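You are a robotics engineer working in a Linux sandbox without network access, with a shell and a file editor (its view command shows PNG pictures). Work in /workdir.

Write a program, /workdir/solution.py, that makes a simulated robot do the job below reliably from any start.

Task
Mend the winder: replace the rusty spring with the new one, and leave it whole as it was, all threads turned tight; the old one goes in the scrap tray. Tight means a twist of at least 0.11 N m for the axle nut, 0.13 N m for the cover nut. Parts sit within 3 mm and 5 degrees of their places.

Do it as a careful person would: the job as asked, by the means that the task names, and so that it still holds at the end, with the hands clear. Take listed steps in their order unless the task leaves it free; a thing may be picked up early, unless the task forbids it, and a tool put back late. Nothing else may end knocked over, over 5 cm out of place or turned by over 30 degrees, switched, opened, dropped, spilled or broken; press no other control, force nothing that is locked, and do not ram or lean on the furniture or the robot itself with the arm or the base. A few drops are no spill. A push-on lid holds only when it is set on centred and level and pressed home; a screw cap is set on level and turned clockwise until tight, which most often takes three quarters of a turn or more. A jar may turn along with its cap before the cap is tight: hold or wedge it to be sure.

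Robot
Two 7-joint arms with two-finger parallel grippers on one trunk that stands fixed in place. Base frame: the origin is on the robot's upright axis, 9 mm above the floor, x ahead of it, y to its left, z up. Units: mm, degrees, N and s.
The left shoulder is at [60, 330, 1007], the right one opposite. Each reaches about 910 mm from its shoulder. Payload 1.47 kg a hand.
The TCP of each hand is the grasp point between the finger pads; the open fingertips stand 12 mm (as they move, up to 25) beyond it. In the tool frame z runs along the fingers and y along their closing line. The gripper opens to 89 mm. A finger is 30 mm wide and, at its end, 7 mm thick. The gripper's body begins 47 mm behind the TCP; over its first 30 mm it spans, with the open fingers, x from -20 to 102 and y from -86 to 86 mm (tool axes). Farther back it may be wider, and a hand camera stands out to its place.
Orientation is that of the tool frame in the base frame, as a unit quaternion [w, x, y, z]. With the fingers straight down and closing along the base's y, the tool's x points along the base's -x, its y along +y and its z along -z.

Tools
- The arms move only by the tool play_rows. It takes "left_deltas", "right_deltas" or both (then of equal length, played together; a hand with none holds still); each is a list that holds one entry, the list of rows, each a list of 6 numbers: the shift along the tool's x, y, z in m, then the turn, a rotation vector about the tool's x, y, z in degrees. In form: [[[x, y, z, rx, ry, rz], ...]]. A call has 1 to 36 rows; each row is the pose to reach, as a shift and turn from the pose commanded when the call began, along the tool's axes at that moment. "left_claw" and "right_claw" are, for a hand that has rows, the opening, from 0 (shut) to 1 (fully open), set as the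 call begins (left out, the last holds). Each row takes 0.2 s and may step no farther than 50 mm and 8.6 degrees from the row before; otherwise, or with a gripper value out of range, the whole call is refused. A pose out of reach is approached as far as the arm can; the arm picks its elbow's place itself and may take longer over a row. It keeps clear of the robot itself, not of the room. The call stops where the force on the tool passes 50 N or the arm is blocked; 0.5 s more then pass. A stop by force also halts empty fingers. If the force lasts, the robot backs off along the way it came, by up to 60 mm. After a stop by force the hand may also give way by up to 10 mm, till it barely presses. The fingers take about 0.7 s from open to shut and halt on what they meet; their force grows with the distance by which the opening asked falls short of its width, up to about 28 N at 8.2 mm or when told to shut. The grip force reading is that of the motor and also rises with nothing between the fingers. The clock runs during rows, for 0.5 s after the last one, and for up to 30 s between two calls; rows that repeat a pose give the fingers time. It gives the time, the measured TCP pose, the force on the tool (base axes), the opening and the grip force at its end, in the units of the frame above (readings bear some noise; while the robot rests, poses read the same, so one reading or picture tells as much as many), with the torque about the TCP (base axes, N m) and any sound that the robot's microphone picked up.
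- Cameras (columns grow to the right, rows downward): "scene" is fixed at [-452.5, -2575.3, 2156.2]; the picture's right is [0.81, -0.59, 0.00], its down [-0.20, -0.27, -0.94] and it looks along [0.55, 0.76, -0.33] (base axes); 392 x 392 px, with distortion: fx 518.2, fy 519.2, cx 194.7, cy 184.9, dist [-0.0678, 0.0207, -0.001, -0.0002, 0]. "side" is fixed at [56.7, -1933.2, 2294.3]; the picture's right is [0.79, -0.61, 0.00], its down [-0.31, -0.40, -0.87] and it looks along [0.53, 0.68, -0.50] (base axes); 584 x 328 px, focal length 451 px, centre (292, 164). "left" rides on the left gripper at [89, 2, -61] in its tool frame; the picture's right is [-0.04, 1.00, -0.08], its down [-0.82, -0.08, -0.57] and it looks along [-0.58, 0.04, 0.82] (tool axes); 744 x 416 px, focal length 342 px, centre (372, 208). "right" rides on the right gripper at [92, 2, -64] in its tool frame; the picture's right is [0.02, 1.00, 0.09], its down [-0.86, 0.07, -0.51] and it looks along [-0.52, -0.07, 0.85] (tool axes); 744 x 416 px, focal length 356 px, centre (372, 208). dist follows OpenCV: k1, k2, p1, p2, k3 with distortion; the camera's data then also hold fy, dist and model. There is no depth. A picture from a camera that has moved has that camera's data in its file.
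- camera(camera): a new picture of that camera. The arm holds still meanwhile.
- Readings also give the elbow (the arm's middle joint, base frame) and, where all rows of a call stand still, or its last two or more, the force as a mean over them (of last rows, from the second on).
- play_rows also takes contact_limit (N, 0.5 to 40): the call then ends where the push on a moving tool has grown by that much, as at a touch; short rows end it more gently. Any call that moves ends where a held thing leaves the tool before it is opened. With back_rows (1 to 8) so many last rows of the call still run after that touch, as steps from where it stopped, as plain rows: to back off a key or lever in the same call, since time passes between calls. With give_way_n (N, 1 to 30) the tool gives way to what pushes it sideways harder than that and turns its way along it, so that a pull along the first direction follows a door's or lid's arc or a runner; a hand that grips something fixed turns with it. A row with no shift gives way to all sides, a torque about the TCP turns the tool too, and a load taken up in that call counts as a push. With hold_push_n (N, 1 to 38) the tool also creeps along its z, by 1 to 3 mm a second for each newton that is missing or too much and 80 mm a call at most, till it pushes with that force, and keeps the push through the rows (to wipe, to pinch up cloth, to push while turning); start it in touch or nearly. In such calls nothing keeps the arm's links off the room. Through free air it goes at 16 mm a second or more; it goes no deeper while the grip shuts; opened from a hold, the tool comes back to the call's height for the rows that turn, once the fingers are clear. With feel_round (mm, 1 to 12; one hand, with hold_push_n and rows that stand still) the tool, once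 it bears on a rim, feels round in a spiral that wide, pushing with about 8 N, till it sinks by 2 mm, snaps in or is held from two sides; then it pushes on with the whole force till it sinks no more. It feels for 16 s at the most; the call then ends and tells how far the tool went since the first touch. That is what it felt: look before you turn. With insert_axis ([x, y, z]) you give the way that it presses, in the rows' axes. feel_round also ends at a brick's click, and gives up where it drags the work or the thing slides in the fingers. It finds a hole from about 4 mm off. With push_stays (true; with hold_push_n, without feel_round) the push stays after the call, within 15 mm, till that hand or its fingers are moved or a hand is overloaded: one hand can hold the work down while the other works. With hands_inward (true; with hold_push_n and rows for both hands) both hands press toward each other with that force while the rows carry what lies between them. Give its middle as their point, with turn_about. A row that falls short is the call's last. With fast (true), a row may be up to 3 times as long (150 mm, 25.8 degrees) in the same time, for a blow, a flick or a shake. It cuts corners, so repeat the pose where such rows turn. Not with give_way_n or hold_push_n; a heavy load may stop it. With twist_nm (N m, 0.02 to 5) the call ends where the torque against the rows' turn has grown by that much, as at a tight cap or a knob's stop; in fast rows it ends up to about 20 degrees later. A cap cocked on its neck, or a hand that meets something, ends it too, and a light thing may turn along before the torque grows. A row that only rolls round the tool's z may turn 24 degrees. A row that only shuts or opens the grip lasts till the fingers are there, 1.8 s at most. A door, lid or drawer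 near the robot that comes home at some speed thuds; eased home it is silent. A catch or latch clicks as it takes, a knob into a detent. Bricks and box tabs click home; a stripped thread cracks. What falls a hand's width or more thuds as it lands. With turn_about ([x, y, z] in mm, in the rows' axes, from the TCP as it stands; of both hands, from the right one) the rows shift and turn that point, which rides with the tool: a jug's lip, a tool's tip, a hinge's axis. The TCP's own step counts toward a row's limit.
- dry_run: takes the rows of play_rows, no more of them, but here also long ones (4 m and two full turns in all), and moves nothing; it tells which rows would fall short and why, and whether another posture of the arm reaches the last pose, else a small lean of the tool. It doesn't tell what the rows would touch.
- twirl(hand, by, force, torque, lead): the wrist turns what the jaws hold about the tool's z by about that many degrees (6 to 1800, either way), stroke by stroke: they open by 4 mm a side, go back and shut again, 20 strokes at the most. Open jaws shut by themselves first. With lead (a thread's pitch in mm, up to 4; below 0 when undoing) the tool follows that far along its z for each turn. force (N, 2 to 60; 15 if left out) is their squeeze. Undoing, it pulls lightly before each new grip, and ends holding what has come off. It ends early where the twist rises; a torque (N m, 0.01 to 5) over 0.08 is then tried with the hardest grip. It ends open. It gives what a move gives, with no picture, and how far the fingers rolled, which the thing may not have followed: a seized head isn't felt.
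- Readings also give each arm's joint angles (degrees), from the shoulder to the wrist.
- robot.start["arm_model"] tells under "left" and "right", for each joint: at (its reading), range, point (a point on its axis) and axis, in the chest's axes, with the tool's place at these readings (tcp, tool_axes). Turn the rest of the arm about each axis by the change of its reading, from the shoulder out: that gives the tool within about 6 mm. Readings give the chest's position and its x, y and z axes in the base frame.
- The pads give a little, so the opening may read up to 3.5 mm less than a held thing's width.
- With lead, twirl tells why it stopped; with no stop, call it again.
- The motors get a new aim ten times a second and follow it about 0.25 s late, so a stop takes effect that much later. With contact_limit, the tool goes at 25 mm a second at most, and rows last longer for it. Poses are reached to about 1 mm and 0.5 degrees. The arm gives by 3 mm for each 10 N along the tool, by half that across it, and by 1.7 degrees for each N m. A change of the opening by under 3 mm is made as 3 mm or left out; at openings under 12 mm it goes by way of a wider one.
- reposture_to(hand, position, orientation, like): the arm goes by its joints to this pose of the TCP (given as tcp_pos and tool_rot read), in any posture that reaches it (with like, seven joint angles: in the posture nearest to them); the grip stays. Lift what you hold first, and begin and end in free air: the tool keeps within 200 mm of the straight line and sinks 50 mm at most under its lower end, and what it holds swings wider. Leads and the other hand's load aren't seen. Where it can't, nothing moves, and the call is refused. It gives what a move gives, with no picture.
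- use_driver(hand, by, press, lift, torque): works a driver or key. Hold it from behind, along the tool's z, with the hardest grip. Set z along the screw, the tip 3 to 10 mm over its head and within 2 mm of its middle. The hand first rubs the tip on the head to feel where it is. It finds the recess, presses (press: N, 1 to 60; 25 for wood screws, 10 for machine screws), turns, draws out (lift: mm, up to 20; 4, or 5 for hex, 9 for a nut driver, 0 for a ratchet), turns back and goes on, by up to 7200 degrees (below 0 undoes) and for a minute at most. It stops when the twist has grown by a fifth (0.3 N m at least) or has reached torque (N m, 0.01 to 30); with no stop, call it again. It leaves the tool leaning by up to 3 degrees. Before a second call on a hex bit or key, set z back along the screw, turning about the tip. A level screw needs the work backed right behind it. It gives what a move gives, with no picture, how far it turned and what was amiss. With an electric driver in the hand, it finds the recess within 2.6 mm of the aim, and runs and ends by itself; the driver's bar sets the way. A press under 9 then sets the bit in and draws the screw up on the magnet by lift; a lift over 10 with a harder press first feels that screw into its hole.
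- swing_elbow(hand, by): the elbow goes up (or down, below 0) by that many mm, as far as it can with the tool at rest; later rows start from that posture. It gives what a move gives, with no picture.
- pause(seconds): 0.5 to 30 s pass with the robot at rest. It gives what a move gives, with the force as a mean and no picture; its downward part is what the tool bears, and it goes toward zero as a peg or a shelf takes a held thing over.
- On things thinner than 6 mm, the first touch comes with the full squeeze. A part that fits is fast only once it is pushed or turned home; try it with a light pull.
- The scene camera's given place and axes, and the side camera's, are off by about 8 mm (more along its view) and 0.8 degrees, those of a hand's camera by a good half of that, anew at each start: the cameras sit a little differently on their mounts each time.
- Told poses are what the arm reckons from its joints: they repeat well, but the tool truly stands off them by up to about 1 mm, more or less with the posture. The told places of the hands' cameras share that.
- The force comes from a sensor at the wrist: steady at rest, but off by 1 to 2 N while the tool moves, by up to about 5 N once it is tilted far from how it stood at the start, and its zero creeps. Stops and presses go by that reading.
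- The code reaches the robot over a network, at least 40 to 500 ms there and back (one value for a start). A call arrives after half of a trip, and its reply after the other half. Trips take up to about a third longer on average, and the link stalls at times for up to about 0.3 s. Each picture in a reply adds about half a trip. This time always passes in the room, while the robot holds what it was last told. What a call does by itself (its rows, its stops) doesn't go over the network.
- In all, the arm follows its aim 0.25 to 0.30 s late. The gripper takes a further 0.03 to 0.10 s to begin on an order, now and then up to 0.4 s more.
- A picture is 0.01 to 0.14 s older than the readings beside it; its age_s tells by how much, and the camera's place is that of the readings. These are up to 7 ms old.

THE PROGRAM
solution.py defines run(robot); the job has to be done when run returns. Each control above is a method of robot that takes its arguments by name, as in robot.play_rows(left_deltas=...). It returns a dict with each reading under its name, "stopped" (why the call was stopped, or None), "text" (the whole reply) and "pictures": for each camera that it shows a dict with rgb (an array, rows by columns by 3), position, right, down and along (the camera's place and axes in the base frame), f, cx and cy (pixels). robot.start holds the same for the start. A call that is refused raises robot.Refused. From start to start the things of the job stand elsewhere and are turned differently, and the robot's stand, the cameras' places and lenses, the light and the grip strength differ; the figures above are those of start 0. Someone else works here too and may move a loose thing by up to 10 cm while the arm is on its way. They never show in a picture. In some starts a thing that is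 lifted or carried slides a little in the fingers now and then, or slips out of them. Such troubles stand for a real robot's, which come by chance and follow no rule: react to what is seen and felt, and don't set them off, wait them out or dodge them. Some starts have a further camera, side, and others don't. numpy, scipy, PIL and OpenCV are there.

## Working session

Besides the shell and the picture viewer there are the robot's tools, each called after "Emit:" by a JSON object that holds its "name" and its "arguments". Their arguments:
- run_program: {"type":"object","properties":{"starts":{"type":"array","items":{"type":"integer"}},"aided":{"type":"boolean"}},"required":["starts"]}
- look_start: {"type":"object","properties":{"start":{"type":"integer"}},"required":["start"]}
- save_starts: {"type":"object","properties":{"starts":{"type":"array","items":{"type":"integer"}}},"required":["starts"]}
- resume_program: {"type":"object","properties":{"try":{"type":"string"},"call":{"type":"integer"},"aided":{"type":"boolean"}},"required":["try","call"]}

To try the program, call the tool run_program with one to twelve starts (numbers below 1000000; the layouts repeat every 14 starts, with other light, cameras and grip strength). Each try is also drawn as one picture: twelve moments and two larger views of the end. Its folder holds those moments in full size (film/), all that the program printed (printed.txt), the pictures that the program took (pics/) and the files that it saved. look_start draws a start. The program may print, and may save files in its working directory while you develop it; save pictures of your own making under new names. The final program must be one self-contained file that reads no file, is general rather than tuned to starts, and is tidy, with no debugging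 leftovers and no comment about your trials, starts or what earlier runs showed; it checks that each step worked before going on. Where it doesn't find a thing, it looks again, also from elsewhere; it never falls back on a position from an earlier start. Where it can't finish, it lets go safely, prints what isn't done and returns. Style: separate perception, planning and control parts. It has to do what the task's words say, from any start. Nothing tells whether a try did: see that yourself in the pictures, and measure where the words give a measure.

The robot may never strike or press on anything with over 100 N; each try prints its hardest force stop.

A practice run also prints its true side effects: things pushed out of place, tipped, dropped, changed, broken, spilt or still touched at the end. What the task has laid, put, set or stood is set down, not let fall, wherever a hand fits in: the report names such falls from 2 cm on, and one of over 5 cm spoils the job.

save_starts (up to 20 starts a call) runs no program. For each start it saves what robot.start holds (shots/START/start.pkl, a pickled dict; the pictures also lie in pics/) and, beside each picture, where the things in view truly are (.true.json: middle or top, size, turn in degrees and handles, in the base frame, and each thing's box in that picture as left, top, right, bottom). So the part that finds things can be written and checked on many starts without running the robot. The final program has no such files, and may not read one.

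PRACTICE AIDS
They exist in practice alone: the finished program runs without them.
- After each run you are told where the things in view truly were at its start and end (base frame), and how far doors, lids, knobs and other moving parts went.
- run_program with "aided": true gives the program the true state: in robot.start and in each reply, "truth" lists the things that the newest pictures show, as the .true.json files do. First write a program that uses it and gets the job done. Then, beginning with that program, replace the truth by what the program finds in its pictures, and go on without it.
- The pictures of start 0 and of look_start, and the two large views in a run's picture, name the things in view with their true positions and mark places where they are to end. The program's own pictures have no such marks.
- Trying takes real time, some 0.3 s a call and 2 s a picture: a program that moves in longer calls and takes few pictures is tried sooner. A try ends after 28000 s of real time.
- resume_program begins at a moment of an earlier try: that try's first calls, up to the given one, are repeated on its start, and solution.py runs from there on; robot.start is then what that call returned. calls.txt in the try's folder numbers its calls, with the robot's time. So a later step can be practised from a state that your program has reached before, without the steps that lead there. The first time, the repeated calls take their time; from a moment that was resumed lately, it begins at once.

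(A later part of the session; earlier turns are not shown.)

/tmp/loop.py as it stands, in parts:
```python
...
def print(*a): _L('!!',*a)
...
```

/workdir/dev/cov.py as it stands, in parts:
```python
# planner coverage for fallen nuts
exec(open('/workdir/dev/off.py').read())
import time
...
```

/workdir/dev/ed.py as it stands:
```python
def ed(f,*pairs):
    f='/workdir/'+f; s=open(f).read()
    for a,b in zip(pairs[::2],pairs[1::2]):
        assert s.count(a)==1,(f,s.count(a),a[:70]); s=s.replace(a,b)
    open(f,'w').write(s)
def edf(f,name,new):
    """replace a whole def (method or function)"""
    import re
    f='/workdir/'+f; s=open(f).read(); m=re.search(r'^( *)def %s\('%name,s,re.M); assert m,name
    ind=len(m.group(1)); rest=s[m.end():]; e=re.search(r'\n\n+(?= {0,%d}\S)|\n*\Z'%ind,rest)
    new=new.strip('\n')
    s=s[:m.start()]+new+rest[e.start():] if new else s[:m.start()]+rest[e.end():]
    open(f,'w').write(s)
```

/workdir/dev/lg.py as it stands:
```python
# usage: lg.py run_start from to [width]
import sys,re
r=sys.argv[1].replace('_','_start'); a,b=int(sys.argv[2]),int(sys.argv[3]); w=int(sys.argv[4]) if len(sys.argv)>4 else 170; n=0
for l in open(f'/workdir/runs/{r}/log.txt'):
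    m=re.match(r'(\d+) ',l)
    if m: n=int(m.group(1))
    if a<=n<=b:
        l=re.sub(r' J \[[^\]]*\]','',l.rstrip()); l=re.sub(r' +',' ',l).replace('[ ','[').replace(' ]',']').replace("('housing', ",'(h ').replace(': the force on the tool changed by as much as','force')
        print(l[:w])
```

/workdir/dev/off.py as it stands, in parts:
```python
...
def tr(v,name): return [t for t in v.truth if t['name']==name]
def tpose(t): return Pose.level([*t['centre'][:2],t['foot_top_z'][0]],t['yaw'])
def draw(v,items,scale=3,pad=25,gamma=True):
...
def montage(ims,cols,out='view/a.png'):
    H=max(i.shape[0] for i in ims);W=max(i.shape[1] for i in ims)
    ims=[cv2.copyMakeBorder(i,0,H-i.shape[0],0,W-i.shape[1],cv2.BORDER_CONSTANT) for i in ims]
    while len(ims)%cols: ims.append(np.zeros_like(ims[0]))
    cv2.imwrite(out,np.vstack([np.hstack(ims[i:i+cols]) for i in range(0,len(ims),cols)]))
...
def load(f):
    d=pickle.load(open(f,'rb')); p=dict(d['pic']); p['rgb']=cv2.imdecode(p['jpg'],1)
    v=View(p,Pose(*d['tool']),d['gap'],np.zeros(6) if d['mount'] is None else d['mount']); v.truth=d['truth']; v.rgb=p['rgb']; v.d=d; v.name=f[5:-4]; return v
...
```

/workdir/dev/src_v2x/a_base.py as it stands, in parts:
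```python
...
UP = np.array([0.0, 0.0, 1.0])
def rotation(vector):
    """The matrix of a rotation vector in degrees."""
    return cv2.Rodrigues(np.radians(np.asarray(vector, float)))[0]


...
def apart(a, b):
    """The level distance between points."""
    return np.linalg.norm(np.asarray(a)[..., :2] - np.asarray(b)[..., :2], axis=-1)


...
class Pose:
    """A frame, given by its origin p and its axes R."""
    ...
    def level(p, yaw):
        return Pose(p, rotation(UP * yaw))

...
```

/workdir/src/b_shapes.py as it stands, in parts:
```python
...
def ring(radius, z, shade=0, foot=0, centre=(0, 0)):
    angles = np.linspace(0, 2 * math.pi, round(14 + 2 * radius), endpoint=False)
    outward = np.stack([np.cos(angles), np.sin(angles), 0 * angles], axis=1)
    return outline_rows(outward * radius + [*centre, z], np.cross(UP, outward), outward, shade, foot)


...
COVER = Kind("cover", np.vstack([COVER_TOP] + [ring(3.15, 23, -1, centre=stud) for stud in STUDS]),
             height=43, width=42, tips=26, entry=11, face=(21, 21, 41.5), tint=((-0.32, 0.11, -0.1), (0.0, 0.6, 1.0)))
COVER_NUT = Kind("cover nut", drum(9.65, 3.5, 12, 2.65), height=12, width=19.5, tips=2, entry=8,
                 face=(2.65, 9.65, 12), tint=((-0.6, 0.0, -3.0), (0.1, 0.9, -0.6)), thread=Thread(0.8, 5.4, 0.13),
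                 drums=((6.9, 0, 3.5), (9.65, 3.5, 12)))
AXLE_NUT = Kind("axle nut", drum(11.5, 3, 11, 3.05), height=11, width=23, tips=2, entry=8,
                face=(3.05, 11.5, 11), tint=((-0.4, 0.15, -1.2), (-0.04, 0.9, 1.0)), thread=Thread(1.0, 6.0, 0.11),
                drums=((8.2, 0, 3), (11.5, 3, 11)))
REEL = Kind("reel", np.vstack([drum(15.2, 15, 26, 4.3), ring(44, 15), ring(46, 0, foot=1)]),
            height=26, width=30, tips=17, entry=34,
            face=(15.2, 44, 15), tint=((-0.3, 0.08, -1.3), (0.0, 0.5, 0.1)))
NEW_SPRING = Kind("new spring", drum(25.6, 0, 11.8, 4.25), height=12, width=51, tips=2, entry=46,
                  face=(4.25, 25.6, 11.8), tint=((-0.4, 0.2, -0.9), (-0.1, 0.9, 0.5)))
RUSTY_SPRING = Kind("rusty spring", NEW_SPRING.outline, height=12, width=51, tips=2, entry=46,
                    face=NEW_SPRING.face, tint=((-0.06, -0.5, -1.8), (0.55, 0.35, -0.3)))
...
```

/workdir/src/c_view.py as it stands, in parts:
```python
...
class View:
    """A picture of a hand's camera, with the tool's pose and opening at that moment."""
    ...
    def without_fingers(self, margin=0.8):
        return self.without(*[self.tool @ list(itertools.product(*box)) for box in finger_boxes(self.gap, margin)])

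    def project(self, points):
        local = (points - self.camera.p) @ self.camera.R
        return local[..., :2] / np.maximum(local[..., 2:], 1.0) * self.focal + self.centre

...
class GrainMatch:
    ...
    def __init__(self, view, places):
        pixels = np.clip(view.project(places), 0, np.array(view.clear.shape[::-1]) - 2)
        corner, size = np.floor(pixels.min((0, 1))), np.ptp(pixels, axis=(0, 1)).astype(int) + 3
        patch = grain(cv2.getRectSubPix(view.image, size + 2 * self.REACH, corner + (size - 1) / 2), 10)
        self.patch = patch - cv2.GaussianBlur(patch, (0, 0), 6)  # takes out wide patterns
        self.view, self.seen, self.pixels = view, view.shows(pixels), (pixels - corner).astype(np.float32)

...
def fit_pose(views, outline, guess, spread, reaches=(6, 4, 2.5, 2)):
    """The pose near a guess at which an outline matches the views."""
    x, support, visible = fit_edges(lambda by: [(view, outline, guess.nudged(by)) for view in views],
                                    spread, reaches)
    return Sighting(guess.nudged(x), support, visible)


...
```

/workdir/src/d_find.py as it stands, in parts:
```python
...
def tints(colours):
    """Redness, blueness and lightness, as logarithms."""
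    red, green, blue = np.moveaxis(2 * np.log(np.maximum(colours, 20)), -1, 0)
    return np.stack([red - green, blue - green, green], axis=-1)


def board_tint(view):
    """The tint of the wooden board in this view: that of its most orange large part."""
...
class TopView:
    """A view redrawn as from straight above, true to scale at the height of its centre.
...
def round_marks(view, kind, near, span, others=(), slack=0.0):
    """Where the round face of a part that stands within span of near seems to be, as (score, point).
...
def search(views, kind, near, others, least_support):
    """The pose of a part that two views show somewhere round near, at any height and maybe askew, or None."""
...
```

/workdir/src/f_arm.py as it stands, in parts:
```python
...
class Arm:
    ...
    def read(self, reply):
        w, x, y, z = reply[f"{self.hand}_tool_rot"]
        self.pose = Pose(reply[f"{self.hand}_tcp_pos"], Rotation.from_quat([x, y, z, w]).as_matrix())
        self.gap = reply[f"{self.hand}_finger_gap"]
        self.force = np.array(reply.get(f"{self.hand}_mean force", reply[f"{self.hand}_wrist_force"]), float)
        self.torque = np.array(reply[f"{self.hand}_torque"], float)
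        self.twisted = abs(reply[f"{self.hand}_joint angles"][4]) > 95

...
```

```bash
cd /workdir && python dev/lg.py 056_61004 680 728 150 | cut -c1-125; python - <<'E'
exec(open('dev/off.py').read())
for n in (8,9,10,11):
    v=load(f'runs/056_start5013/v{n:03d}.pkl').without_fingers()
    P=np.array([687.3,154.3,790.]); 
    top=TopView(v,P+UP*12,12,0.6); r=apart(top.points,P)
    print(n,'board',board_tint(v),'face',top.tints[(r>3.65)&(r<8.65)].mean(0),COVER_NUT.tint)
    k=replace(COVER_NUT,tint=((-9,-9,-9),(9,9,9)))
    ms=round_marks(v,k,P,8); print([(round(float(s),2),p) for s,p in ms], len(round_marks(v,COVER_NUT,P,8)))
    for s,p in ms[:1]:
        f=fit_pose([v],k.outline,Pose(p-UP*12),(2,2,0,0,0,0),(4,3,2,2)); print(f.support,f.visible,f.pose.p)
E
```

```text
680 t1200 L move<tighten<screw [776.6 59.1 803.] y-20.8 l25.1 g26.4 F [-2.2 -0.4 1.1] Tz0.09
681 t1202 L swing<tighten<screw [776.5 56.9 803.] y6.6 l25.2 g26.4 F [-1.9 -0.2 0.5] Tz0.02
682 t1202 L move<tighten<screw [776.8 56.6 803.4] y6.4 l25.3 g26.4 F [-1.6 -0.1 0.6] Tz0.01
683 t1204 L grip<close_on<tighten [776.7 56.6 803.4] y6.4 l25.3 g26.4 F [-1.6 -0.2 0.7] Tz0.01
684 t1206 L grip<close_on<tighten [777. 57.8 803.8] y6.3 l24.8 g20.1 F [-2.1 1.5 1.7] Tz0.00
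685 t1207 L relieve<close_on<tighten [777. 57.8 803.8] y6.3 l24.8 g20.1 F [-1.6 2.5 3.] Tz-0.01
686 t1208 L relieve<close_on<tighten [777. 57.8 803.8] y6.3 l24.8 g20.1 F [-1.1 1.6 2.9] Tz-0.01
687 t1210 L relieve<close_on<tighten [776.9 57.8 803.8] y6.3 l24.8 g20.1 F [-1.2 1.5 3.] Tz-0.01
688 t1211 L relieve<close_on<tighten [776.9 57.8 803.8] y6.2 l24.8 g20.1 F [-0.5 -0.4 2.8] Tz-0.02
689 t1213 L tighten<screw<put_on [776.7 58.3 803.8] y3.4 l24.8 g20.1 F [-0.8 -1.9 3.1] Tz0.04
690 t1214 L tighten<screw<put_on [776.8 58.4 803.7] y0.3 l25.0 g20.1 F [-0.9 -0.8 3.4] Tz0.04
691 t1215 L tighten<screw<put_on [777.1 58.5 803.7] y-2.5 l24.8 g20.1 F [-3.5 -0.6 4.3] Tz0.07
692 t1217 L tighten<screw<put_on [777. 58.7 803.8] y-5.4 l24.9 g20.1 F [-1.1 -1.2 2.6] Tz0.07
693 t1218 L tighten<screw<put_on [777.1 58.9 803.8] y-8.4 l24.8 g20.1 F [-1.7 -0.2 1.8] Tz0.05
694 t1220 L swing<screw<put_on [776.9 57.1 802.9] y34.0 l25.0 g26.9 F [-0.8 0.6 -0.9] Tz-0.06
695 t1223 L swing<screw<put_on [776.4 59. 803.7] y-14.1 l25.2 g20.1 F [-3.3 -0.6 1.1] Tz0.08 STOP 9 : the torque grew by the 
696 t1225 L grip<screw<put_on [776.4 59.1 803.7] y-14.1 l25.2 g26.9 F [-2.1 -0.5 1.] Tz0.08
697 t1226 L swing<tighten<screw [778.2 60.8 804.3] y-47.6 l25.3 g26.9 F [-2.3 -0.7 1.6] Tz0.19
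698 t1227 L move<tighten<screw [777.8 60.6 802.9] y-47.8 l24.9 g26.9 F [-2.3 -0.4 1.1] Tz0.16
699 t1229 L swing<tighten<screw [777.2 58.9 802.8] y-20.6 l25.2 g26.9 F [-2.2 -0.6 1.2] Tz0.11
700 t1230 L move<tighten<screw [777.2 58.9 802.8] y-20.7 l25.1 g26.9 F [-1.9 -0.3 1.1] Tz0.09
701 t1231 L swing<tighten<screw [776.9 57.1 802.9] y6.3 l24.8 g26.9 F [-1.3 0.1 0.6] Tz0.01
702 t1232 L move<tighten<screw [776.7 56.7 802.8] y5.9 l24.9 g26.9 F [-1.5 -0.5 0.5] Tz0.04
703 t1233 L grip<close_on<tighten [776.7 56.7 802.8] y5.9 l24.9 g26.9 F [-1.6 -0.3 0.5] Tz0.02
704 t1235 L grip<close_on<tighten [776.8 57.5 802.8] y6.0 l24.9 g18.4 F [-1.6 1.1 0.8] Tz0.00
705 t1236 L relieve<close_on<tighten [776.8 57.4 802.8] y6.0 l24.9 g18.4 F [-1.4 2.4 0.8] Tz0.00
706 t1238 L relieve<close_on<tighten [776.8 57.4 802.8] y6.0 l24.9 g18.4 F [-1. 1.2 0.6] Tz0.02
707 t1239 L relieve<close_on<tighten [776.8 57.5 802.8] y6.0 l24.9 g18.4 F [-1.2 0.4 0.6] Tz0.01
708 t1241 L tighten<screw<put_on [776.7 57.6 802.8] y3.2 l24.9 g18.4 F [-1.4 0.4 0.8] Tz0.02
709 t1242 L tighten<screw<put_on [776.8 58. 802.8] y0.3 l24.8 g18.4 F [-1.4 -0.4 0.6] Tz0.00
710 t1244 L tighten<screw<put_on [776.8 58.5 802.8] y-2.9 l24.8 g18.4 F [-1.6 -0.8 1.1] Tz0.01
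711 t1245 L tighten<screw<put_on [776.8 58.7 802.8] y-5.7 l24.9 g18.4 F [-1.8 -0.6 0.7] Tz0.07
712 t1246 L tighten<screw<put_on [776.8 58.8 802.8] y-8.7 l24.9 g18.4 F [-2. -0.3 0.8] Tz0.06
713 t1248 L swing<screw<put_on [777. 56.8 802.7] y34.4 l24.7 g26.9 F [-0.2 0.5 -0.6] Tz-0.04
714 t1250 L swing<screw<put_on [775.9 57.5 802.7] y13.4 l25.0 g18.4 F [-1.7 0.5 0.7] Tz-0.14 STOP 6 : the torque grew by the 
715 t1252 L grip<screw<put_on [775.9 57.5 802.7] y13.5 l25.0 g26.9 F [-1.6 0.3 0.1] Tz-0.04
716 t1254 L swing<tighten<screw [777.7 60.3 802.9] y-47.7 l25.1 g26.9 F [-2.3 -1. 1.2] Tz0.19
717 t1256 L move<tighten<screw [777.8 60.3 802.6] y-47.7 l25.1 g26.9 F [-2. -0.9 1.2] Tz0.18
718 t1257 L swing<tighten<screw [777.8 59.7 804.5] y-20.5 l25.0 g26.9 F [-2. 0.1 1.3] Tz0.06
719 t1258 L move<tighten<screw [777.4 58.9 803.4] y-20.7 l25.0 g26.9 F [-2.1 -0.2 1.2] Tz0.08
720 t1259 L swing<tighten<screw [777.3 57. 803.4] y6.5 l25.1 g26.9 F [-1.6 0.5 0.5] Tz-0.02
721 t1260 L move<tighten<screw [777.2 57. 803.] y6.3 l25.0 g26.9 F [-1.5 0.1 0.7] Tz0.00
722 t1262 L grip<close_on<tighten [777.2 57. 803.1] y6.3 l25.1 g26.9 F [-1.4 0. 0.6] Tz-0.01
723 t1264 L grip<close_on<tighten [777.2 57.5 803.1] y6.3 l25.0 g19.2 F [-1.4 1. 0.6] Tz0.02
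724 t1265 L tighten<screw<put_on [777. 57.5 803.1] y3.7 l25.0 g19.2 F [-1.9 2.3 1.2] Tz0.19
725 t1266 L tighten<screw<put_on [776.6 57.7 803.5] y0.7 l25.0 g19.2 F [-2.5 1.1 0.9] Tz0.23
726 t1268 L grip<screw<put_on [776.6 57.8 803.5] y0.7 l25.0 g27.2 F [-1.6 -0.1 0.9] Tz0.04
727 t1270 L swing<screw<put_on [776.4 57.9 803.1] y-20.6 l25.0 g27.2 F [-2. -0.5 1.3] Tz0.10
728 t1273 L move<go<view_of [741.9 167. 901.1] y-13.1 l20.1 g88.7 F [-1.8 -0.1 0.9] Tz0.04
8 board [ 0.12 -0.37 10.68] face [-0.17  0.34 -1.01] ((-0.6, 0.0, -3.0), (0.1, 0.9, -0.6))
[(0.95, array([687.9, 154.3, 802. ])), (0.4, array([689.7, 152.5, 802. ])), (0.34, array([686.1, 152.5, 802. ])), (0.34, array([689.7, 148.3, 802. ])), (0.34, array([689.7, 156.1, 802. ]))] 5
0.6346153846153846 1.0 [688.06 154.18 790.  ]
9 board [ 0.12 -0.37 10.59] face [-0.18  0.35 -0.88] ((-0.6, 0.0, -3.0), (0.1, 0.9, -0.6))
[(0.92, array([687.9, 155.5, 802. ])), (0.4, array([686.1, 153.7, 802. ])), (0.37, array([689.7, 157.3, 802. ])), (0.37, array([690.9, 159.7, 802. ])), (0.35, array([689.7, 153.7, 802. ]))] 5
0.38333333333333336 1.0 [687.78 154.87 790.  ]
10 board [ 0.12 -0.37 10.58] face [-0.17  0.35 -1.05] ((-0.6, 0.0, -3.0), (0.1, 0.9, -0.6))
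[(0.83, array([687.3, 153.7, 802. ])), (0.38, array([685.5, 155.5, 802. ])), (0.36, array([685.5, 151.9, 802. ])), (0.33, array([689.1, 155.5, 802. ])), (0.3, array([684.9, 148.9, 802. ]))] 5
0.6346153846153846 1.0 [687.09 153.93 790.  ]
11 board [ 0.12 -0.37 10.61] face [-0.17  0.34 -0.86] ((-0.6, 0.0, -3.0), (0.1, 0.9, -0.6))
[(0.87, array([688.5, 152.5, 802. ])), (0.54, array([686.7, 154.3, 802. ])), (0.41, array([690.9, 147.7, 802. ])), (0.37, array([687.9, 147.7, 802. ])), (0.32, array([689.7, 150.1, 802. ]))] 5
0.6065573770491803 1.0 [687.73 154.22 790.  ]
```

```bash
cd /workdir && python - <<'E'
exec(open('dev/off.py').read())
ims=[]
for r,ns in (('056_start5013',(8,9,10,11)),('056_start61004',(8,)),('056_start61002',(8,))):
  for n in ns:
    v=load(f'runs/{r}/v{n:03d}.pkl').without_fingers()
    t=max(tr(v,'cover nut'),key=lambda t:t['centre'][1]); P=tpose(t).p-UP
    ms=round_marks(v,COVER_NUT,P,8)
    f=fit_pose([v],COVER_NUT.outline,Pose(ms[0][1]-UP*12),(2,2,0,0,0,0),(4,3,2,2)); print(f.support)
    ims.append(draw(v,[(COVER_NUT.outline,f.pose)],-330,8))
montage(ims,3)
E
sed -n 1,73p dev/harness.py | cut -c1-220
```

```text
0.6346153846153846
0.4
0.6346153846153846
0.6065573770491803
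0.8653846153846154
0.8846153846153846


# ---------------- dev harness (not part of the final program) ----------------
import pickle as _pk, sys as _sys, traceback as _tb, time as _time
_log=open('log.txt','w'); _S=dict(n=0,pic=0,t=0,truth=None,job=None)
np.set_printoptions(precision=1,suppress=True,linewidth=220)
_print=print
def _L(*a): _print(*a,file=_log,flush=True)
def print(*a):
    _L('!!',*a)
    if not a[0].startswith('While'): _print('[t%.0f c%d]'%(_S['t'],_S['n']),a[0][:70])
def _who():
    f=_sys._getframe(2); names=[]
    while f:
        if f.f_code.co_name not in ('run','mend','attempt','play','<genexpr>','<listcomp>','_run','w','travel','_look','call','_play','_att'): names.append(f.f_code.co_name)
        if f.f_code.co_name=='run': break
        f=f.f_back
    return '<'.join(names[:3])
class _Robot:
    def __init__(s,r): s.r=r; s.start=r.start; s.Refused=r.Refused
    def __getattr__(s,name):
        def call(**k):
            _S['n']+=1
            if _S['t']>_S.get('tmax',1800) or _S['pic']>_S.get('pmax',170): raise SystemError('too long')
            try: r=getattr(s.r,name)(**k)
            except Exception as e: _L(_S['n'],name,'EXC',e); raise
            if name=='camera': _S['truth']=r.get('truth'); _S['picture']=r['pictures'][k['camera']]; return r
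            h=k.get('hand') or ('left' if 'left_deltas' in k else 'right'); _S['t']=r['t']
            w,x,y,z=r[h+'_tool_rot']; P=Pose(r[h+'_tcp_pos'],Rotation.from_quat([x,y,z,w]).as_matrix())
            ex=' | '.join(l for l in r['text'].split('\n') if l and not l.startswith(('right_','chest','left_','t:','stopped in','left joints','right joints','head pan','stops so far')))
            _L(_S['n'],'t%.0f'%r['t'],h[0].upper(),_who(),P.p,'y%.1f l%.1f'%(P.yaw,P.lean),'g%.1f'%r[h+'_finger_gap'],'F',np.array(r.get(h+'_mean force',r[h+'_wrist_force'])),'Tz%.2f'%r[h+'_torque'][2],
               'J',[round(v) for v in r[h+'_joint angles']],('STOP '+r['stopped'].replace('stopped in row','').replace('(left hand)','').replace('(right hand)','')[:70]) if r['stopped'] else '',ex[:230])
            return r
        return call
_NAMES={'reel':'strap reel','cover':'winder cover'}
def _true(name,near):
    best=None
    for t in _S['truth'] or []:
        if t['name']==_NAMES.get(name,name):
            T=Pose.level([*t['centre'][:2],t['centre'][2]-t['size'][2]/2 ],t['yaw'])
            if name in('cover','winder housing'): T=T@Pose((-22,0,0))
            if best is None or apart(T.p,near)<apart(best[0].p,near): best=(T,t['tilt'])
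    return best
def _err(tag,name,pose,near=None):
    t=_true(name,pose.p if pose is not None else near if near is not None else (0,0))
    _L('   =',tag,name,None if pose is None else '%s y%.1f l%.1f'%(pose.p,pose.yaw,pose.lean),'' if t is None else ('true %s y%.0f tilt %s'%(t[0].p,t[0].yaw,t[1])+('' if pose is None else ' ERR %s'%(pose.p-t[0].p))))
_look0=Arm.look
def _look(s):
    v=_look0(s); _S['pic']+=1; p=dict(_S['picture']); p['jpg']=cv2.imencode('.jpg',p.pop('rgb'),[cv2.IMWRITE_JPEG_QUALITY,97,cv2.IMWRITE_JPEG_SAMPLING_FACTOR,cv2.IMWRITE_JPEG_SAMPLING_FACTOR_444])[1]
    j=_S['job']; who=_who()
    _pk.dump(dict(pic=p,tool=(v.tool.p,v.tool.R),gap=v.gap,mount=s.mount,truth=_S['truth'],who=who,step=_S.get('step'),hand=s.hand,call=_S['n'],part=s.part and s.part.kind.name,hold=s.hold and (s.hold.p,s.hold.R),winder=
    hs=[t for t in _S['truth'] or [] if t['name']=='winder housing']
    _L(_S['n'],'PIC v%03d'%_S['pic'],who,*[('housing',t['centre'],t['yaw'],t['tilt']) for t in hs]); return v
Arm.look=_look
def _wrap(name,rep):
    f=globals()[name]
    def w(*a,**k):
        r=f(*a,**k); rep(r,*a); return r
    globals()[name]=w
_wrap('spot',lambda r,v,k,near,span,*a:_err('spot%d z%.0f'%(span,near[2]),k.name,r,near))
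_wrap('search',lambda r,v,k,near,*a:_err('search'+'^'*k.on_head,k.name,r,near.p))
_wrap('search_toppled',lambda r,v,k,near,*a:_err('search_',k.name,r and r@Pose(UP*k.height/2)@Pose(-r.R[2]*k.height/2),near))
_wrap('plan_pinch',lambda r,*a:_L('   shove pinch',r and 'w%.0f tips%.0f y%.0f l%.0f'%(r.kind.width,r.kind.tips,r.tool.yaw,r.tool.lean)))
_wrap('plan_grip',lambda r,reach,*a:_L('   grip',reach.shoulder[1]>0 and 'L' or 'R',r and '%.0f y%.0f t%.0f room%.1f'%(r.cost,r.yaw,r.tilt,r.room)) if a[1] else 0)
for _n in ('plan_righting','plan_freeing'): _wrap(_n,lambda r,*a,_n=_n:_L('   shove',_n,r and (r.start.p,'y%.0f l%.0f'%(r.start.yaw,r.start.lean),r.way)))
_wrap('measure',lambda r,v,k,g,*a:_err('measure',k.name,r,g.p))
_wrap('measure_held',lambda r,v,k,e:(_err('held',k.name,r,e.p),_err('  expected',k.name,e)))
_wrap('measure_winder',lambda r,*a:_err('winder','winder housing',r))
_wrap('spot_tray',lambda r,*a:_err('tray','scrap tray',r))
_wrap('mount_from_fingers',lambda r,*a:_L('   mount',None if r is None else r.round(2).tolist()))
_wrap('mount_from_cover',lambda r,*a:(_L('   mount',r[0].round(2).tolist(),'support %.2f'%r[1].support),_err('calib','cover',r[1].pose)))
_wrap('measure_rise',lambda r,v,k,seat:_err('rise %s'%(r and round(r,1)),k.name,seat.raised(r or 0)))
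_wrap('plan_spot',lambda r,*a:_L('   spot',a[3].name,r))
```

View /workdir/view/a.png

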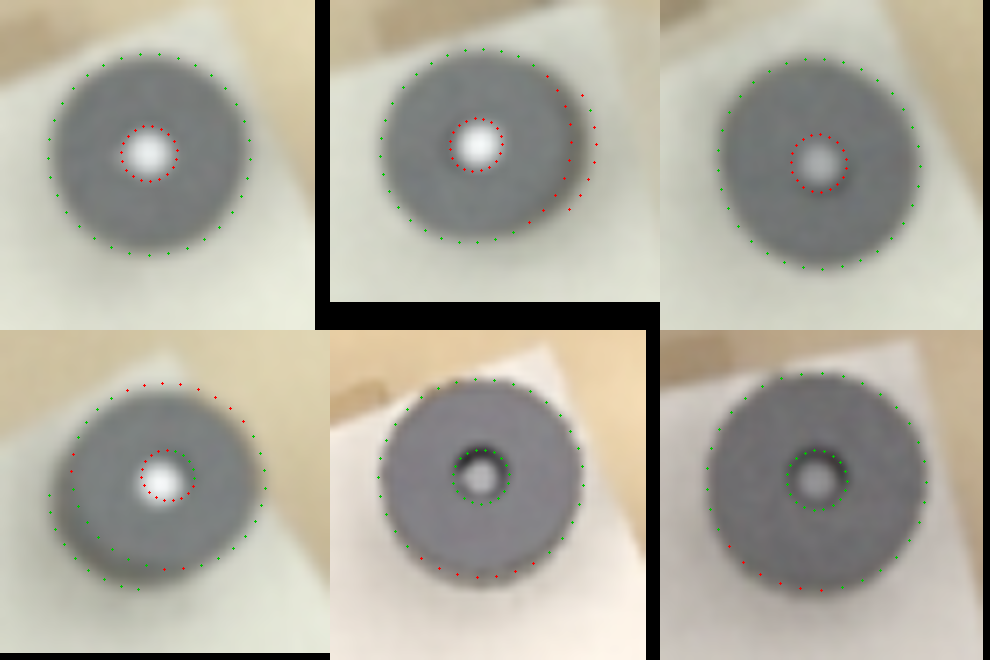

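```bash
cd /workdir && sed -n 11,58p src/c_view.py; cat > dev/blur.py <<'E'
import glob,cv2,numpy as np,re
def sigma(im):
    g=im[...,1].astype(np.float32); out=[]
    def mag(s):
        b=cv2.GaussianBlur(g,(0,0),s); return np.hypot(cv2.Scharr(b,-1,1,0),cv2.Scharr(b,-1,0,1))
    a,b=mag(.5),mag(2.0); m=(a>np.percentile(a,99.7))
    r=np.median(a[m]/b[m])**2
    return np.sqrt(max(0,(4-r*.25)/(r-1)))
if __name__=='__main__':
    d={}
    for f in glob.glob('shots/*/pics/*_left.png')+glob.glob('runs/*/pics/000_left.png'):
        s=re.search(r'(?:shots/|start)(\d+)',f).group(1)
        if s not in d: d[s]=(sigma(cv2.imread(f)),sigma(cv2.imread(f.replace('_left','_right'))))
    L=sorted((round(float(v[0]),2),k) for k,v in d.items()); print(len(L),L[::10],L[-12:])
    R=sorted((round(float(v[1]),2),k) for k,v in d.items()); print(R[::10],R[-8:])
E
python dev/blur.py; ls -d runs/*/v040.pkl | cut -d/ -f2 | tr '\n' ' ' | cut -c1-2000; nproc
```

```text
class View:
    """A picture of a hand's camera, with the tool's pose and opening at that moment."""

    def __init__(self, picture, tool, gap, mount):
        self.image = cv2.GaussianBlur(np.sqrt(picture["rgb"].astype(np.float32) * 255), (0, 0), 0.6)
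        self.focal = float(picture["f"])
        self.centre = np.array([picture["cx"], picture["cy"]]) - 0.5
        self.told, self.tool, self.gap = camera_pose(picture), tool, gap
        self.camera = self.told @ Pose().nudged(mount)
        self.clear = np.zeros(self.image.shape[:2], np.uint8)
        self.clear[3:-3, 3:-3] = 1

    def remounted(self, mount):
        """This view, had the camera sat off its told place by so much."""
        other = copy.copy(self)
        other.camera = self.told @ Pose().nudged(mount)
        return other

    def without(self, *solids):
        """This view with convex solids, each given by its corners, masked out."""
        other = copy.copy(self)
        other.clear = self.clear.copy()
        for corners in solids:
            pixels = np.clip(self.project(corners), -5000, 5000).astype(np.int32)
            cv2.fillConvexPoly(other.clear, cv2.convexHull(pixels), 0)
        return other

    def without_fingers(self, margin=0.8):
        return self.without(*[self.tool @ list(itertools.product(*box)) for box in finger_boxes(self.gap, margin)])

    def project(self, points):
        local = (points - self.camera.p) @ self.camera.R
        return local[..., :2] / np.maximum(local[..., 2:], 1.0) * self.focal + self.centre

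    def on_level(self, pixel, z):
        """Where the ray of a pixel meets the height z."""
        ray = self.camera.R @ [*((pixel - self.centre) / self.focal), 1.0]
        return self.camera.p + ray * (z - self.camera.p[2]) / ray[2]

    def shows(self, pixels):
        height, width = self.clear.shape
        index = np.clip(np.round(pixels), 0, [width - 1, height - 1]).astype(int)
        return self.clear[index[..., 1], index[..., 0]] > 0

    def colours(self, pixels):
        """The picture at a grid of pixels."""
        return cv2.remap(self.image, pixels.astype(np.float32), None, cv2.INTER_LINEAR,
                         borderMode=cv2.BORDER_REPLICATE)
133 [(0.43, '5001'), (0.5, '61008'), (0.55, '5003'), (0.6, '5'), (0.63, '205'), (0.67, '101'), (0.69, '313'), (0.72, '5011'), (0.75, '204'), (0.76, '9'), (0.81, '61009'), (0.9, '202'), (0.99, '301'), (1.1, '4003')] [(1.0, '61003'), (1.03, '4001'), (1.05, '4006'), (1.06, '211'), (1.07, '15'), (1.07, '228'), (1.07, '230'), (1.09, '30'), (1.1, '302'), (1.1, '4003'), (1.15, '220'), (1.17, '5013')]
[(0.47, '23'), (0.53, '210'), (0.57, '13'), (0.6, '218'), (0.65, '226'), (0.67, '24'), (0.7, '4'), (0.73, '300'), (0.76, '4003'), (0.82, '45'), (0.88, '233'), (0.95, '5005'), (1.05, '5007'), (1.18, '4008')] [(1.07, '206'), (1.1, '224'), (1.1, '225'), (1.12, '43'), (1.13, '5008'), (1.18, '4008'), (1.19, '302'), (1.31, '213')]
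012_start0 012_start13 012_start3 012_start8 013_start0 013_start13 013_start8 014_start1 014_start10 014_start11 014_start12 014_start14 014_start17 014_start2 014_start4 014_start5 014_start6 014_start7 014_start9 018_start0 018_start1 018_start11 018_start17 018_start18 018_start21 018_start24 018_start4 018_start5 018_start9 021_start21 021_start3 021_start6 022_start0 022_start11 022_start21 022_start4 022_start9 023_start0 023_start1 023_start11 023_start4 023_start7 023_start9 027_start0 027_start11 027_start2 027_start4 027_start7 027_start9 028_start200 028_start201 028_start202 028_start203 028_start204 028_start205 028_start206 028_start207 028_start208 028_start209 028_start210 028_start211 032_start203 032_start212 032_start213 032_start214 032_start215 032_start216 032_start217 032_start218 032_start219 032_start220 032_start221 032_start222 036_start223 036_start224 036_start225 036_start226 036_start227 036_start228 036_start229 036_start230 036_start231 036_start232 036_start233 036_start245 039_start4009 046_start4009 049_start0 049_start1 049_start2 049_start5 049_start7 053_start10 053_start11 053_start12 053_start13 053_start4 053_start6 053_start8 053_start9 056_start5013 056_start61002 056_start61004 
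2
```

```bash
cd /workdir && cat > dev/bl.py <<'E'
exec(open('/workdir/dev/off.py').read())
sys.path.insert(0,'/workdir/dev'); from blur import sigma
_sg={}; _r=np.random.default_rng(0)
def loadb(f,target=1.35,noise=2.0):
    d=pickle.load(open(f,'rb')); p=dict(d['pic']); im=cv2.imdecode(p['jpg'],1); run=os.path.dirname(f); k=(run,d['hand'])
    if k not in _sg: _sg[k]=sigma(cv2.imread(f"{run}/pics/000_{d['hand']}.png"))
    if target>_sg[k]:
        im=cv2.GaussianBlur(im.astype(np.float32),(0,0),math.sqrt(target**2-_sg[k]**2)); im=np.clip(im+_r.normal(0,noise,im.shape),0,255).astype(np.uint8)
    p['rgb']=im
    v=View(p,Pose(*d['tool']),d['gap'],np.zeros(6) if d['mount'] is None else d['mount']); v.truth=d['truth']; v.rgb=im; v.d=d; v.name=f[5:-4]; return v
def index(pat):
    for f in sorted(glob.glob(f'runs/{pat}/v*.pkl')):
        d=pickle.load(open(f,'rb')); yield f,d['who'],d['step']
KINDS={'cover nut':COVER_NUT,'axle nut':AXLE_NUT,'reel':REEL,'new spring':NEW_SPRING,'rusty spring':RUSTY_SPRING,'cover':COVER}
TN={'reel':'strap reel','cover':'winder cover'}
def target(v,name):
    ts=tr(v,TN.get(name,name))
    if not ts: return None
    t=min(ts,key=lambda t:np.linalg.norm(v.project(np.array(t['centre'],float))-v.centre))
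    P=Pose.level([*t['centre'][:2],t['centre'][2]-t['size'][2]/2-1],t['yaw'])
    return P@Pose((-22,0,0)) if name=='cover' else P
E
python - <<'E'
exec(open('dev/bl.py').read())
from collections import defaultdict
for T in (0,1.35):
  R=defaultdict(list)
  for f,who,step in list(index('036_*'))+list(index('032_*'))+list(index('056_*')):
    if not who.startswith('view_of<find<') or not step.startswith(('take off','fit')): continue
    name=step.split('the ')[1]; k=KINDS[name]
    if k is COVER: continue
    v=loadb(f,T).without_fingers(); P=target(v,name)
    if P is None or np.linalg.norm(v.project(P.p)-v.centre)>80: continue
    ms=round_marks(v,k,P.p,8)
    def sup(o): return max([fit_pose([v],o,Pose(p-UP*k.face[2]),(2,2,0 if k.thread else 4,0,0,0),(4,3,2,2)).support for s,p in ms],default=0)
    row=[ms[0][0] if ms else 0,sup(k.outline)]
    if k.thread:
        rim=k.outline[k.outline[:,9]==0]; row+=[max(row[1],sup(np.vstack([rim,ring(r*k.face[0],8,1)]))) for r in (.6,.7)]+[sup(rim)]
    R[step].append(row)
  for s,a in R.items():
    a=np.array(a); print(T,s.ljust(26),len(a),'min',a.min(0),'p10',np.percentile(a,10,axis=0),'med',np.median(a,0))
E
```

```text
0 take off the cover nut     59 min [0.76 0.63 0.82 0.73 0.73] p10 [0.79 0.63 0.86 0.86 0.85] med [0.84 0.92 1.   1.   1.  ]
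0 take off the axle nut      27 min [0.78 0.96 0.96 0.96 0.89] p10 [0.85 0.98 0.98 0.98 0.97] med [0.88 1.   1.   1.   1.  ]
0 take off the reel          28 min [0.51 0.63] p10 [0.56 0.72] med [0.6  0.81]
0 take off the rusty spring  28 min [0.69 0.75] p10 [0.72 0.75] med [0.75 0.78]
0 fit the new spring         46 min [0.88 0.69] p10 [0.9  0.89] med [0.92 1.  ]
0 fit the reel               28 min [0.55 0.73] p10 [0.59 0.79] med [0.62 0.85]
0 fit the axle nut           27 min [0.87 0.82 0.82 0.82 1.  ] p10 [0.89 0.96 0.96 0.96 1.  ] med [0.93 1.   1.   1.   1.  ]
0 fit the cover nut          63 min [0.59 0.54 0.64 0.63 0.71] p10 [0.88 0.85 0.85 0.85 0.85] med [0.92 0.92 0.92 0.92 1.  ]
1.35 take off the cover nut     59 min [0.75 0.5  0.72 0.65 0.79] p10 [0.78 0.63 0.8  0.76 0.93] med [0.84 0.63 1.   0.88 1.  ]
1.35 take off the axle nut      27 min [0.79 0.95 0.95 0.95 0.86] p10 [0.85 0.98 0.98 0.98 0.96] med [0.9 1.  1.  1.  1. ]
1.35 take off the reel          28 min [0.49 0.51] p10 [0.52 0.58] med [0.55 0.65]
1.35 take off the rusty spring  28 min [0.69 0.75] p10 [0.7  0.75] med [0.77 0.76]
1.35 fit the new spring         46 min [0.85 0.68] p10 [0.88 0.76] med [0.9  0.92]
1.35 fit the reel               28 min [0.53 0.66] p10 [0.53 0.7 ] med [0.56 0.77]
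1.35 fit the axle nut           27 min [0.87 0.74 0.74 0.74 0.97] p10 [0.88 0.85 0.85 0.85 1.  ] med [0.93 1.   1.   1.   1.  ]
1.35 fit the cover nut          63 min [0.6  0.58 0.67 0.67 0.73] p10 [0.9  0.73 0.73 0.73 0.88] med [0.93 0.88 0.9  0.9  1.  ]
```

```bash
cd /workdir && python - <<'E'
exec(open('dev/bl.py').read())
from collections import defaultdict
rng=np.random.default_rng(0); ims=[]
for T in (0,1.35):
  R=defaultdict(list); N=defaultdict(list)
  for f,who,step in list(index('036_*'))+list(index('056_*')):
    if not who.startswith('view_of<find<') or not step.startswith(('take off','fit')): continue
    name=step.split('the ')[1]; k=KINDS[name]
    if k is COVER: continue
    v=loadb(f,T).without_fingers(); P=target(v,name)
    if P is None or np.linalg.norm(v.project(P.p)-v.centre)>80: continue
    def best(near):
        fs=[(fit_pose([v],k.outline,Pose(p-UP*k.face[2]),(2,2,0 if k.thread else 4,0,0,0),(4,3,2,2)),s) for s,p in round_marks(v,k,near,8)]
        return max(fs,key=lambda a:a[0].support) if fs else None
    b=best(P.p)
    if T and name=='reel' and b[0].support<.6 and len(ims)<3: ims.append(draw(v,[(k.outline,b[0].pose)],-450,8))
    for i in range(10):
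        d=rotation(UP*rng.uniform(0,360))@(rng.uniform(12,25) if i<5 else rng.uniform(25,100),0,0); b=best(P.p+d)
        if b and min(apart(b[0].pose.p,t['centre']) for t in tr(v,TN.get(name,name)))>4: N[name].append((round(float(b[0].support),2),round(float(b[1]),2),round(float(apart(b[0].pose.p,P.p)))))
  for s,a in N.items(): print(T,s,len(a),sorted(a)[::-1][:7],'round',sorted(a,key=lambda x:-x[1])[:3])
montage(ims,3)
E
```

```text
0 cover nut 51 [(0.4, 0.29, 8), (0.38, 0.28, 9), (0.38, 0.28, 8), (0.38, 0.22, 8), (0.38, 0.21, 8), (0.37, 0.3, 7), (0.37, 0.24, 7)] round [(0.27, 0.36, 7), (0.35, 0.34, 8), (0.31, 0.34, 6)]
0 reel 48 [(0.56, 0.3, 5), (0.53, 0.34, 6), (0.51, 0.31, 6), (0.51, 0.31, 4), (0.51, 0.22, 6), (0.5, 0.22, 11), (0.5, 0.21, 13)] round [(0.53, 0.34, 6), (0.49, 0.34, 6), (0.51, 0.31, 6)]
0 rusty spring 59 [(0.64, 0.39, 6), (0.62, 0.42, 6), (0.62, 0.32, 7), (0.61, 0.41, 6), (0.61, 0.29, 13), (0.59, 0.46, 5), (0.59, 0.41, 6)] round [(0.54, 0.51, 4), (0.53, 0.51, 5), (0.54, 0.49, 5)]
0 new spring 91 [(0.72, 0.46, 6), (0.67, 0.31, 6), (0.66, 0.3, 10), (0.64, 0.4, 5), (0.64, 0.39, 7), (0.64, 0.33, 8), (0.63, 0.47, 5)] round [(0.61, 0.48, 5), (0.61, 0.47, 6), (0.63, 0.47, 5)]
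0 axle nut 46 [(0.64, 0.27, 37), (0.51, 0.43, 49), (0.48, 0.34, 46), (0.47, 0.35, 45), (0.45, 0.24, 25), (0.44, 0.3, 64), (0.43, 0.39, 66)] round [(0.51, 0.43, 49), (0.43, 0.39, 66), (0.47, 0.35, 45)]
1.35 axle nut 54 [(0.37, 0.22, 72), (0.36, 0.29, 92), (0.33, 0.34, 7), (0.32, 0.3, 8), (0.32, 0.3, 5), (0.31, 0.21, 25), (0.3, 0.34, 6)] round [(0.25, 0.44, 9), (0.25, 0.37, 7), (0.25, 0.34, 6)]
1.35 reel 51 [(0.37, 0.32, 4), (0.36, 0.25, 4), (0.35, 0.29, 5), (0.34, 0.28, 4), (0.33, 0.34, 4), (0.33, 0.27, 4), (0.33, 0.24, 5)] round [(0.33, 0.34, 4), (0.37, 0.32, 4), (0.32, 0.31, 5)]
1.35 rusty spring 49 [(0.59, 0.36, 5), (0.56, 0.62, 4), (0.55, 0.47, 5), (0.54, 0.37, 5), (0.53, 0.59, 6), (0.51, 0.35, 5), (0.48, 0.34, 5)] round [(0.56, 0.62, 4), (0.53, 0.59, 6), (0.55, 0.47, 5)]
1.35 new spring 52 [(0.56, 0.35, 5), (0.56, 0.32, 5), (0.56, 0.29, 5), (0.56, 0.27, 5), (0.55, 0.35, 4), (0.55, 0.27, 4), (0.55, 0.24, 6)] round [(0.54, 0.51, 5), (0.56, 0.35, 5), (0.55, 0.35, 4)]
1.35 cover nut 58 [(0.52, 0.25, 9), (0.46, 0.26, 6), (0.44, 0.27, 18), (0.42, 0.3, 8), (0.42, 0.28, 18), (0.4, 0.22, 6), (0.38, 0.35, 7)] round [(0.35, 0.39, 8), (0.29, 0.38, 6), (0.29, 0.37, 7)]
```

View /workdir/view/a.png

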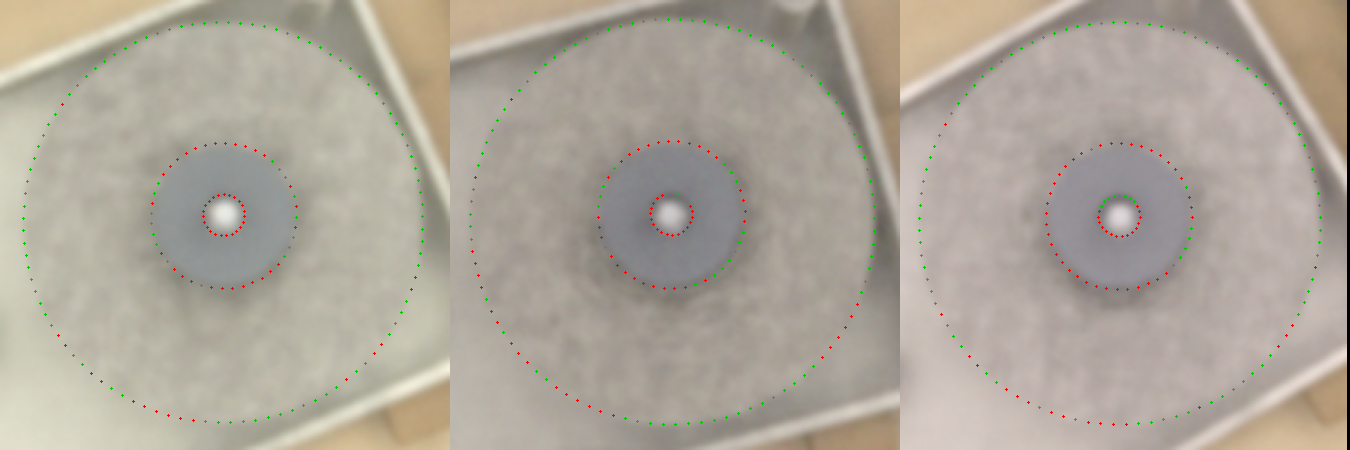

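```bash
cd /workdir && cp -r src dev/src_v3 && python - <<'E'
exec(open('dev/ed.py').read())
ed('src/c_view.py','''class View:
''','''def smoothed(image, sigma):
    return cv2.GaussianBlur(image, (0, 0), sigma)


def blur_of(grey):
    """The variance of a picture's blur, from how much its steepest edges lose by being smoothed."""
    fine, coarse = (np.hypot(cv2.Scharr(image, -1, 1, 0), cv2.Scharr(image, -1, 0, 1)) + 1e-3
                    for image in (smoothed(grey, 0.5), smoothed(grey, 2)))
    loss = np.median((fine / coarse)[fine >= np.percentile(fine, 99.7)]) ** 2
    return float((2 ** 2 - loss * 0.5 ** 2) / max(loss - 1, 1.5))


def developed(rgb):
    """A picture with its shadows lifted, its grain smoothed and, if it is soft, its edges sharpened."""
    rgb = rgb.astype(np.float32)
    image, softness = np.sqrt(rgb * 255), max(0.0, blur_of(rgb[..., 1]) - SOFT)
    return smoothed(image, 0.6) + GAIN * softness * (smoothed(image, 0.9) - smoothed(image, 1.8))


SOFT, GAIN = 0.6, 0.6


class View:
''','cv2.GaussianBlur(np.sqrt(picture["rgb"].astype(np.float32) * 255), (0, 0), 0.6)','developed(picture["rgb"])',
'patch - cv2.GaussianBlur(patch, (0, 0), 6)','patch - smoothed(patch, 6)')
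E
python - <<'E'
import glob,cv2,numpy as np
# grain level of real cameras
a=[]
for f in glob.glob('shots/*/pics/*_left.png'):
    g=cv2.imread(f)[...,1].astype(np.float32); h=cv2.filter2D(g,-1,np.array([[1,-2,1],[-2,4,-2],[1,-2,1]],np.float32))/6
    a.append(np.mean(np.minimum(abs(h),8))*1.25)
print(np.percentile(a,[0,25,50,75,100]))
E
cat > /tmp/t.py <<'E'
exec(open('/workdir/dev/bl.py').read())
from collections import defaultdict
I=[x for x in list(index('036_*'))+list(index('056_*')) if x[1].startswith('view_of<find<') and x[2].startswith(('take off','fit'))]
for T,GAIN in [eval(a) for a in sys.argv[1:]]:
  R=defaultdict(list)
  for f,who,step in I:
    name=step.split('the ')[1]; k=KINDS[name]
    if k is COVER: continue
    v=loadb(f,T,3).without_fingers(); P=target(v,name)
    if P is None or np.linalg.norm(v.project(P.p)-v.centre)>80: continue
    ms=round_marks(v,k,P.p,8)
    def sup(o): return max([fit_pose([v],o,Pose(p-UP*k.face[2]),(2,2,0 if k.thread else 4,0,0,0),(4,3,2,2)).support for s,p in ms],default=0)
    s=sup(k.outline); b=k.outline[:,9]!=0
    R[step].append([s,max(s,sup(np.vstack([k.outline[~b],ring(.6*apart(k.outline[b][0],(0,0)),k.entry,1)])))])
  for s,a in R.items():
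    a=np.array(a); print(T,GAIN,s.ljust(26),len(a),'min',a.min(0),'p10',np.percentile(a,10,axis=0),'med',np.median(a,0))
E
python /tmp/t.py 1.3,0 1.3,.6 > /tmp/a.txt & python /tmp/t.py 1.3,1.2 1.3,2 > /tmp/b.txt; wait; cat /tmp/a.txt /tmp/b.txt | sort -k3,6 -s
```

```text
[0.53755569 0.83684805 0.99396425 1.24823698 1.87661469]
1.3 0 fit the axle nut           15 min [0.79 0.79] p10 [0.86 0.86] med [1. 1.]
1.3 0.6 fit the axle nut           15 min [0.75 0.75] p10 [0.88 0.88] med [1. 1.]
1.3 1.2 fit the axle nut           15 min [0.79 0.79] p10 [0.87 0.87] med [1. 1.]
1.3 2 fit the axle nut           15 min [0.7 0.7] p10 [0.87 0.87] med [1. 1.]
1.3 0 fit the cover nut          37 min [0.58 0.63] p10 [0.72 0.73] med [0.85 0.85]
1.3 0.6 fit the cover nut          37 min [0.58 0.68] p10 [0.73 0.73] med [0.85 0.85]
1.3 1.2 fit the cover nut          37 min [0.58 0.67] p10 [0.75 0.75] med [0.85 0.85]
1.3 2 fit the cover nut          37 min [0.56 0.73] p10 [0.76 0.78] med [0.85 0.85]
1.3 0 fit the new spring         25 min [0.66 0.66] p10 [0.77 0.77] med [0.93 0.93]
1.3 0.6 fit the new spring         25 min [0.7 0.7] p10 [0.74 0.77] med [0.94 0.94]
1.3 1.2 fit the new spring         25 min [0.7 0.7] p10 [0.76 0.77] med [0.93 0.93]
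1.3 2 fit the new spring         25 min [0.74 0.74] p10 [0.75 0.77] med [0.92 0.92]
1.3 0 fit the reel               16 min [0.72 0.72] p10 [0.76 0.76] med [0.79 0.79]
1.3 0.6 fit the reel               16 min [0.75 0.75] p10 [0.77 0.77] med [0.79 0.79]
1.3 1.2 fit the reel               16 min [0.73 0.73] p10 [0.76 0.76] med [0.8 0.8]
1.3 2 fit the reel               16 min [0.76 0.76] p10 [0.77 0.77] med [0.79 0.79]
1.3 0 take off the axle nut      15 min [0.95 0.95] p10 [0.98 0.98] med [1. 1.]
1.3 0.6 take off the axle nut      15 min [0.91 0.91] p10 [1. 1.] med [1. 1.]
1.3 1.2 take off the axle nut      15 min [0.96 0.96] p10 [0.98 0.98] med [1. 1.]
1.3 2 take off the axle nut      15 min [0.95 0.95] p10 [1. 1.] med [1. 1.]
1.3 0 take off the cover nut     35 min [0.54 0.71] p10 [0.63 0.86] med [0.63 0.96]
1.3 0.6 take off the cover nut     35 min [0.54 0.73] p10 [0.63 0.83] med [0.63 0.94]
1.3 1.2 take off the cover nut     35 min [0.56 0.79] p10 [0.63 0.84] med [0.63 0.98]
1.3 2 take off the cover nut     35 min [0.62 0.79] p10 [0.63 0.83] med [0.63 0.96]
1.3 0 take off the reel          16 min [0.62 0.66] p10 [0.62 0.67] med [0.67 0.72]
1.3 0.6 take off the reel          16 min [0.6  0.66] p10 [0.64 0.69] med [0.69 0.72]
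1.3 1.2 take off the reel          16 min [0.63 0.7 ] p10 [0.67 0.72] med [0.7  0.74]
1.3 2 take off the reel          16 min [0.65 0.7 ] p10 [0.66 0.7 ] med [0.71 0.76]
1.3 0 take off the rusty spring  16 min [0.75 0.82] p10 [0.75 0.84] med [0.79 0.89]
1.3 0.6 take off the rusty spring  16 min [0.75 0.83] p10 [0.75 0.83] med [0.78 0.9 ]
1.3 1.2 take off the rusty spring  16 min [0.75 0.82] p10 [0.75 0.83] med [0.8  0.88]
1.3 2 take off the rusty spring  16 min [0.75 0.82] p10 [0.75 0.83] med [0.79 0.89]
```

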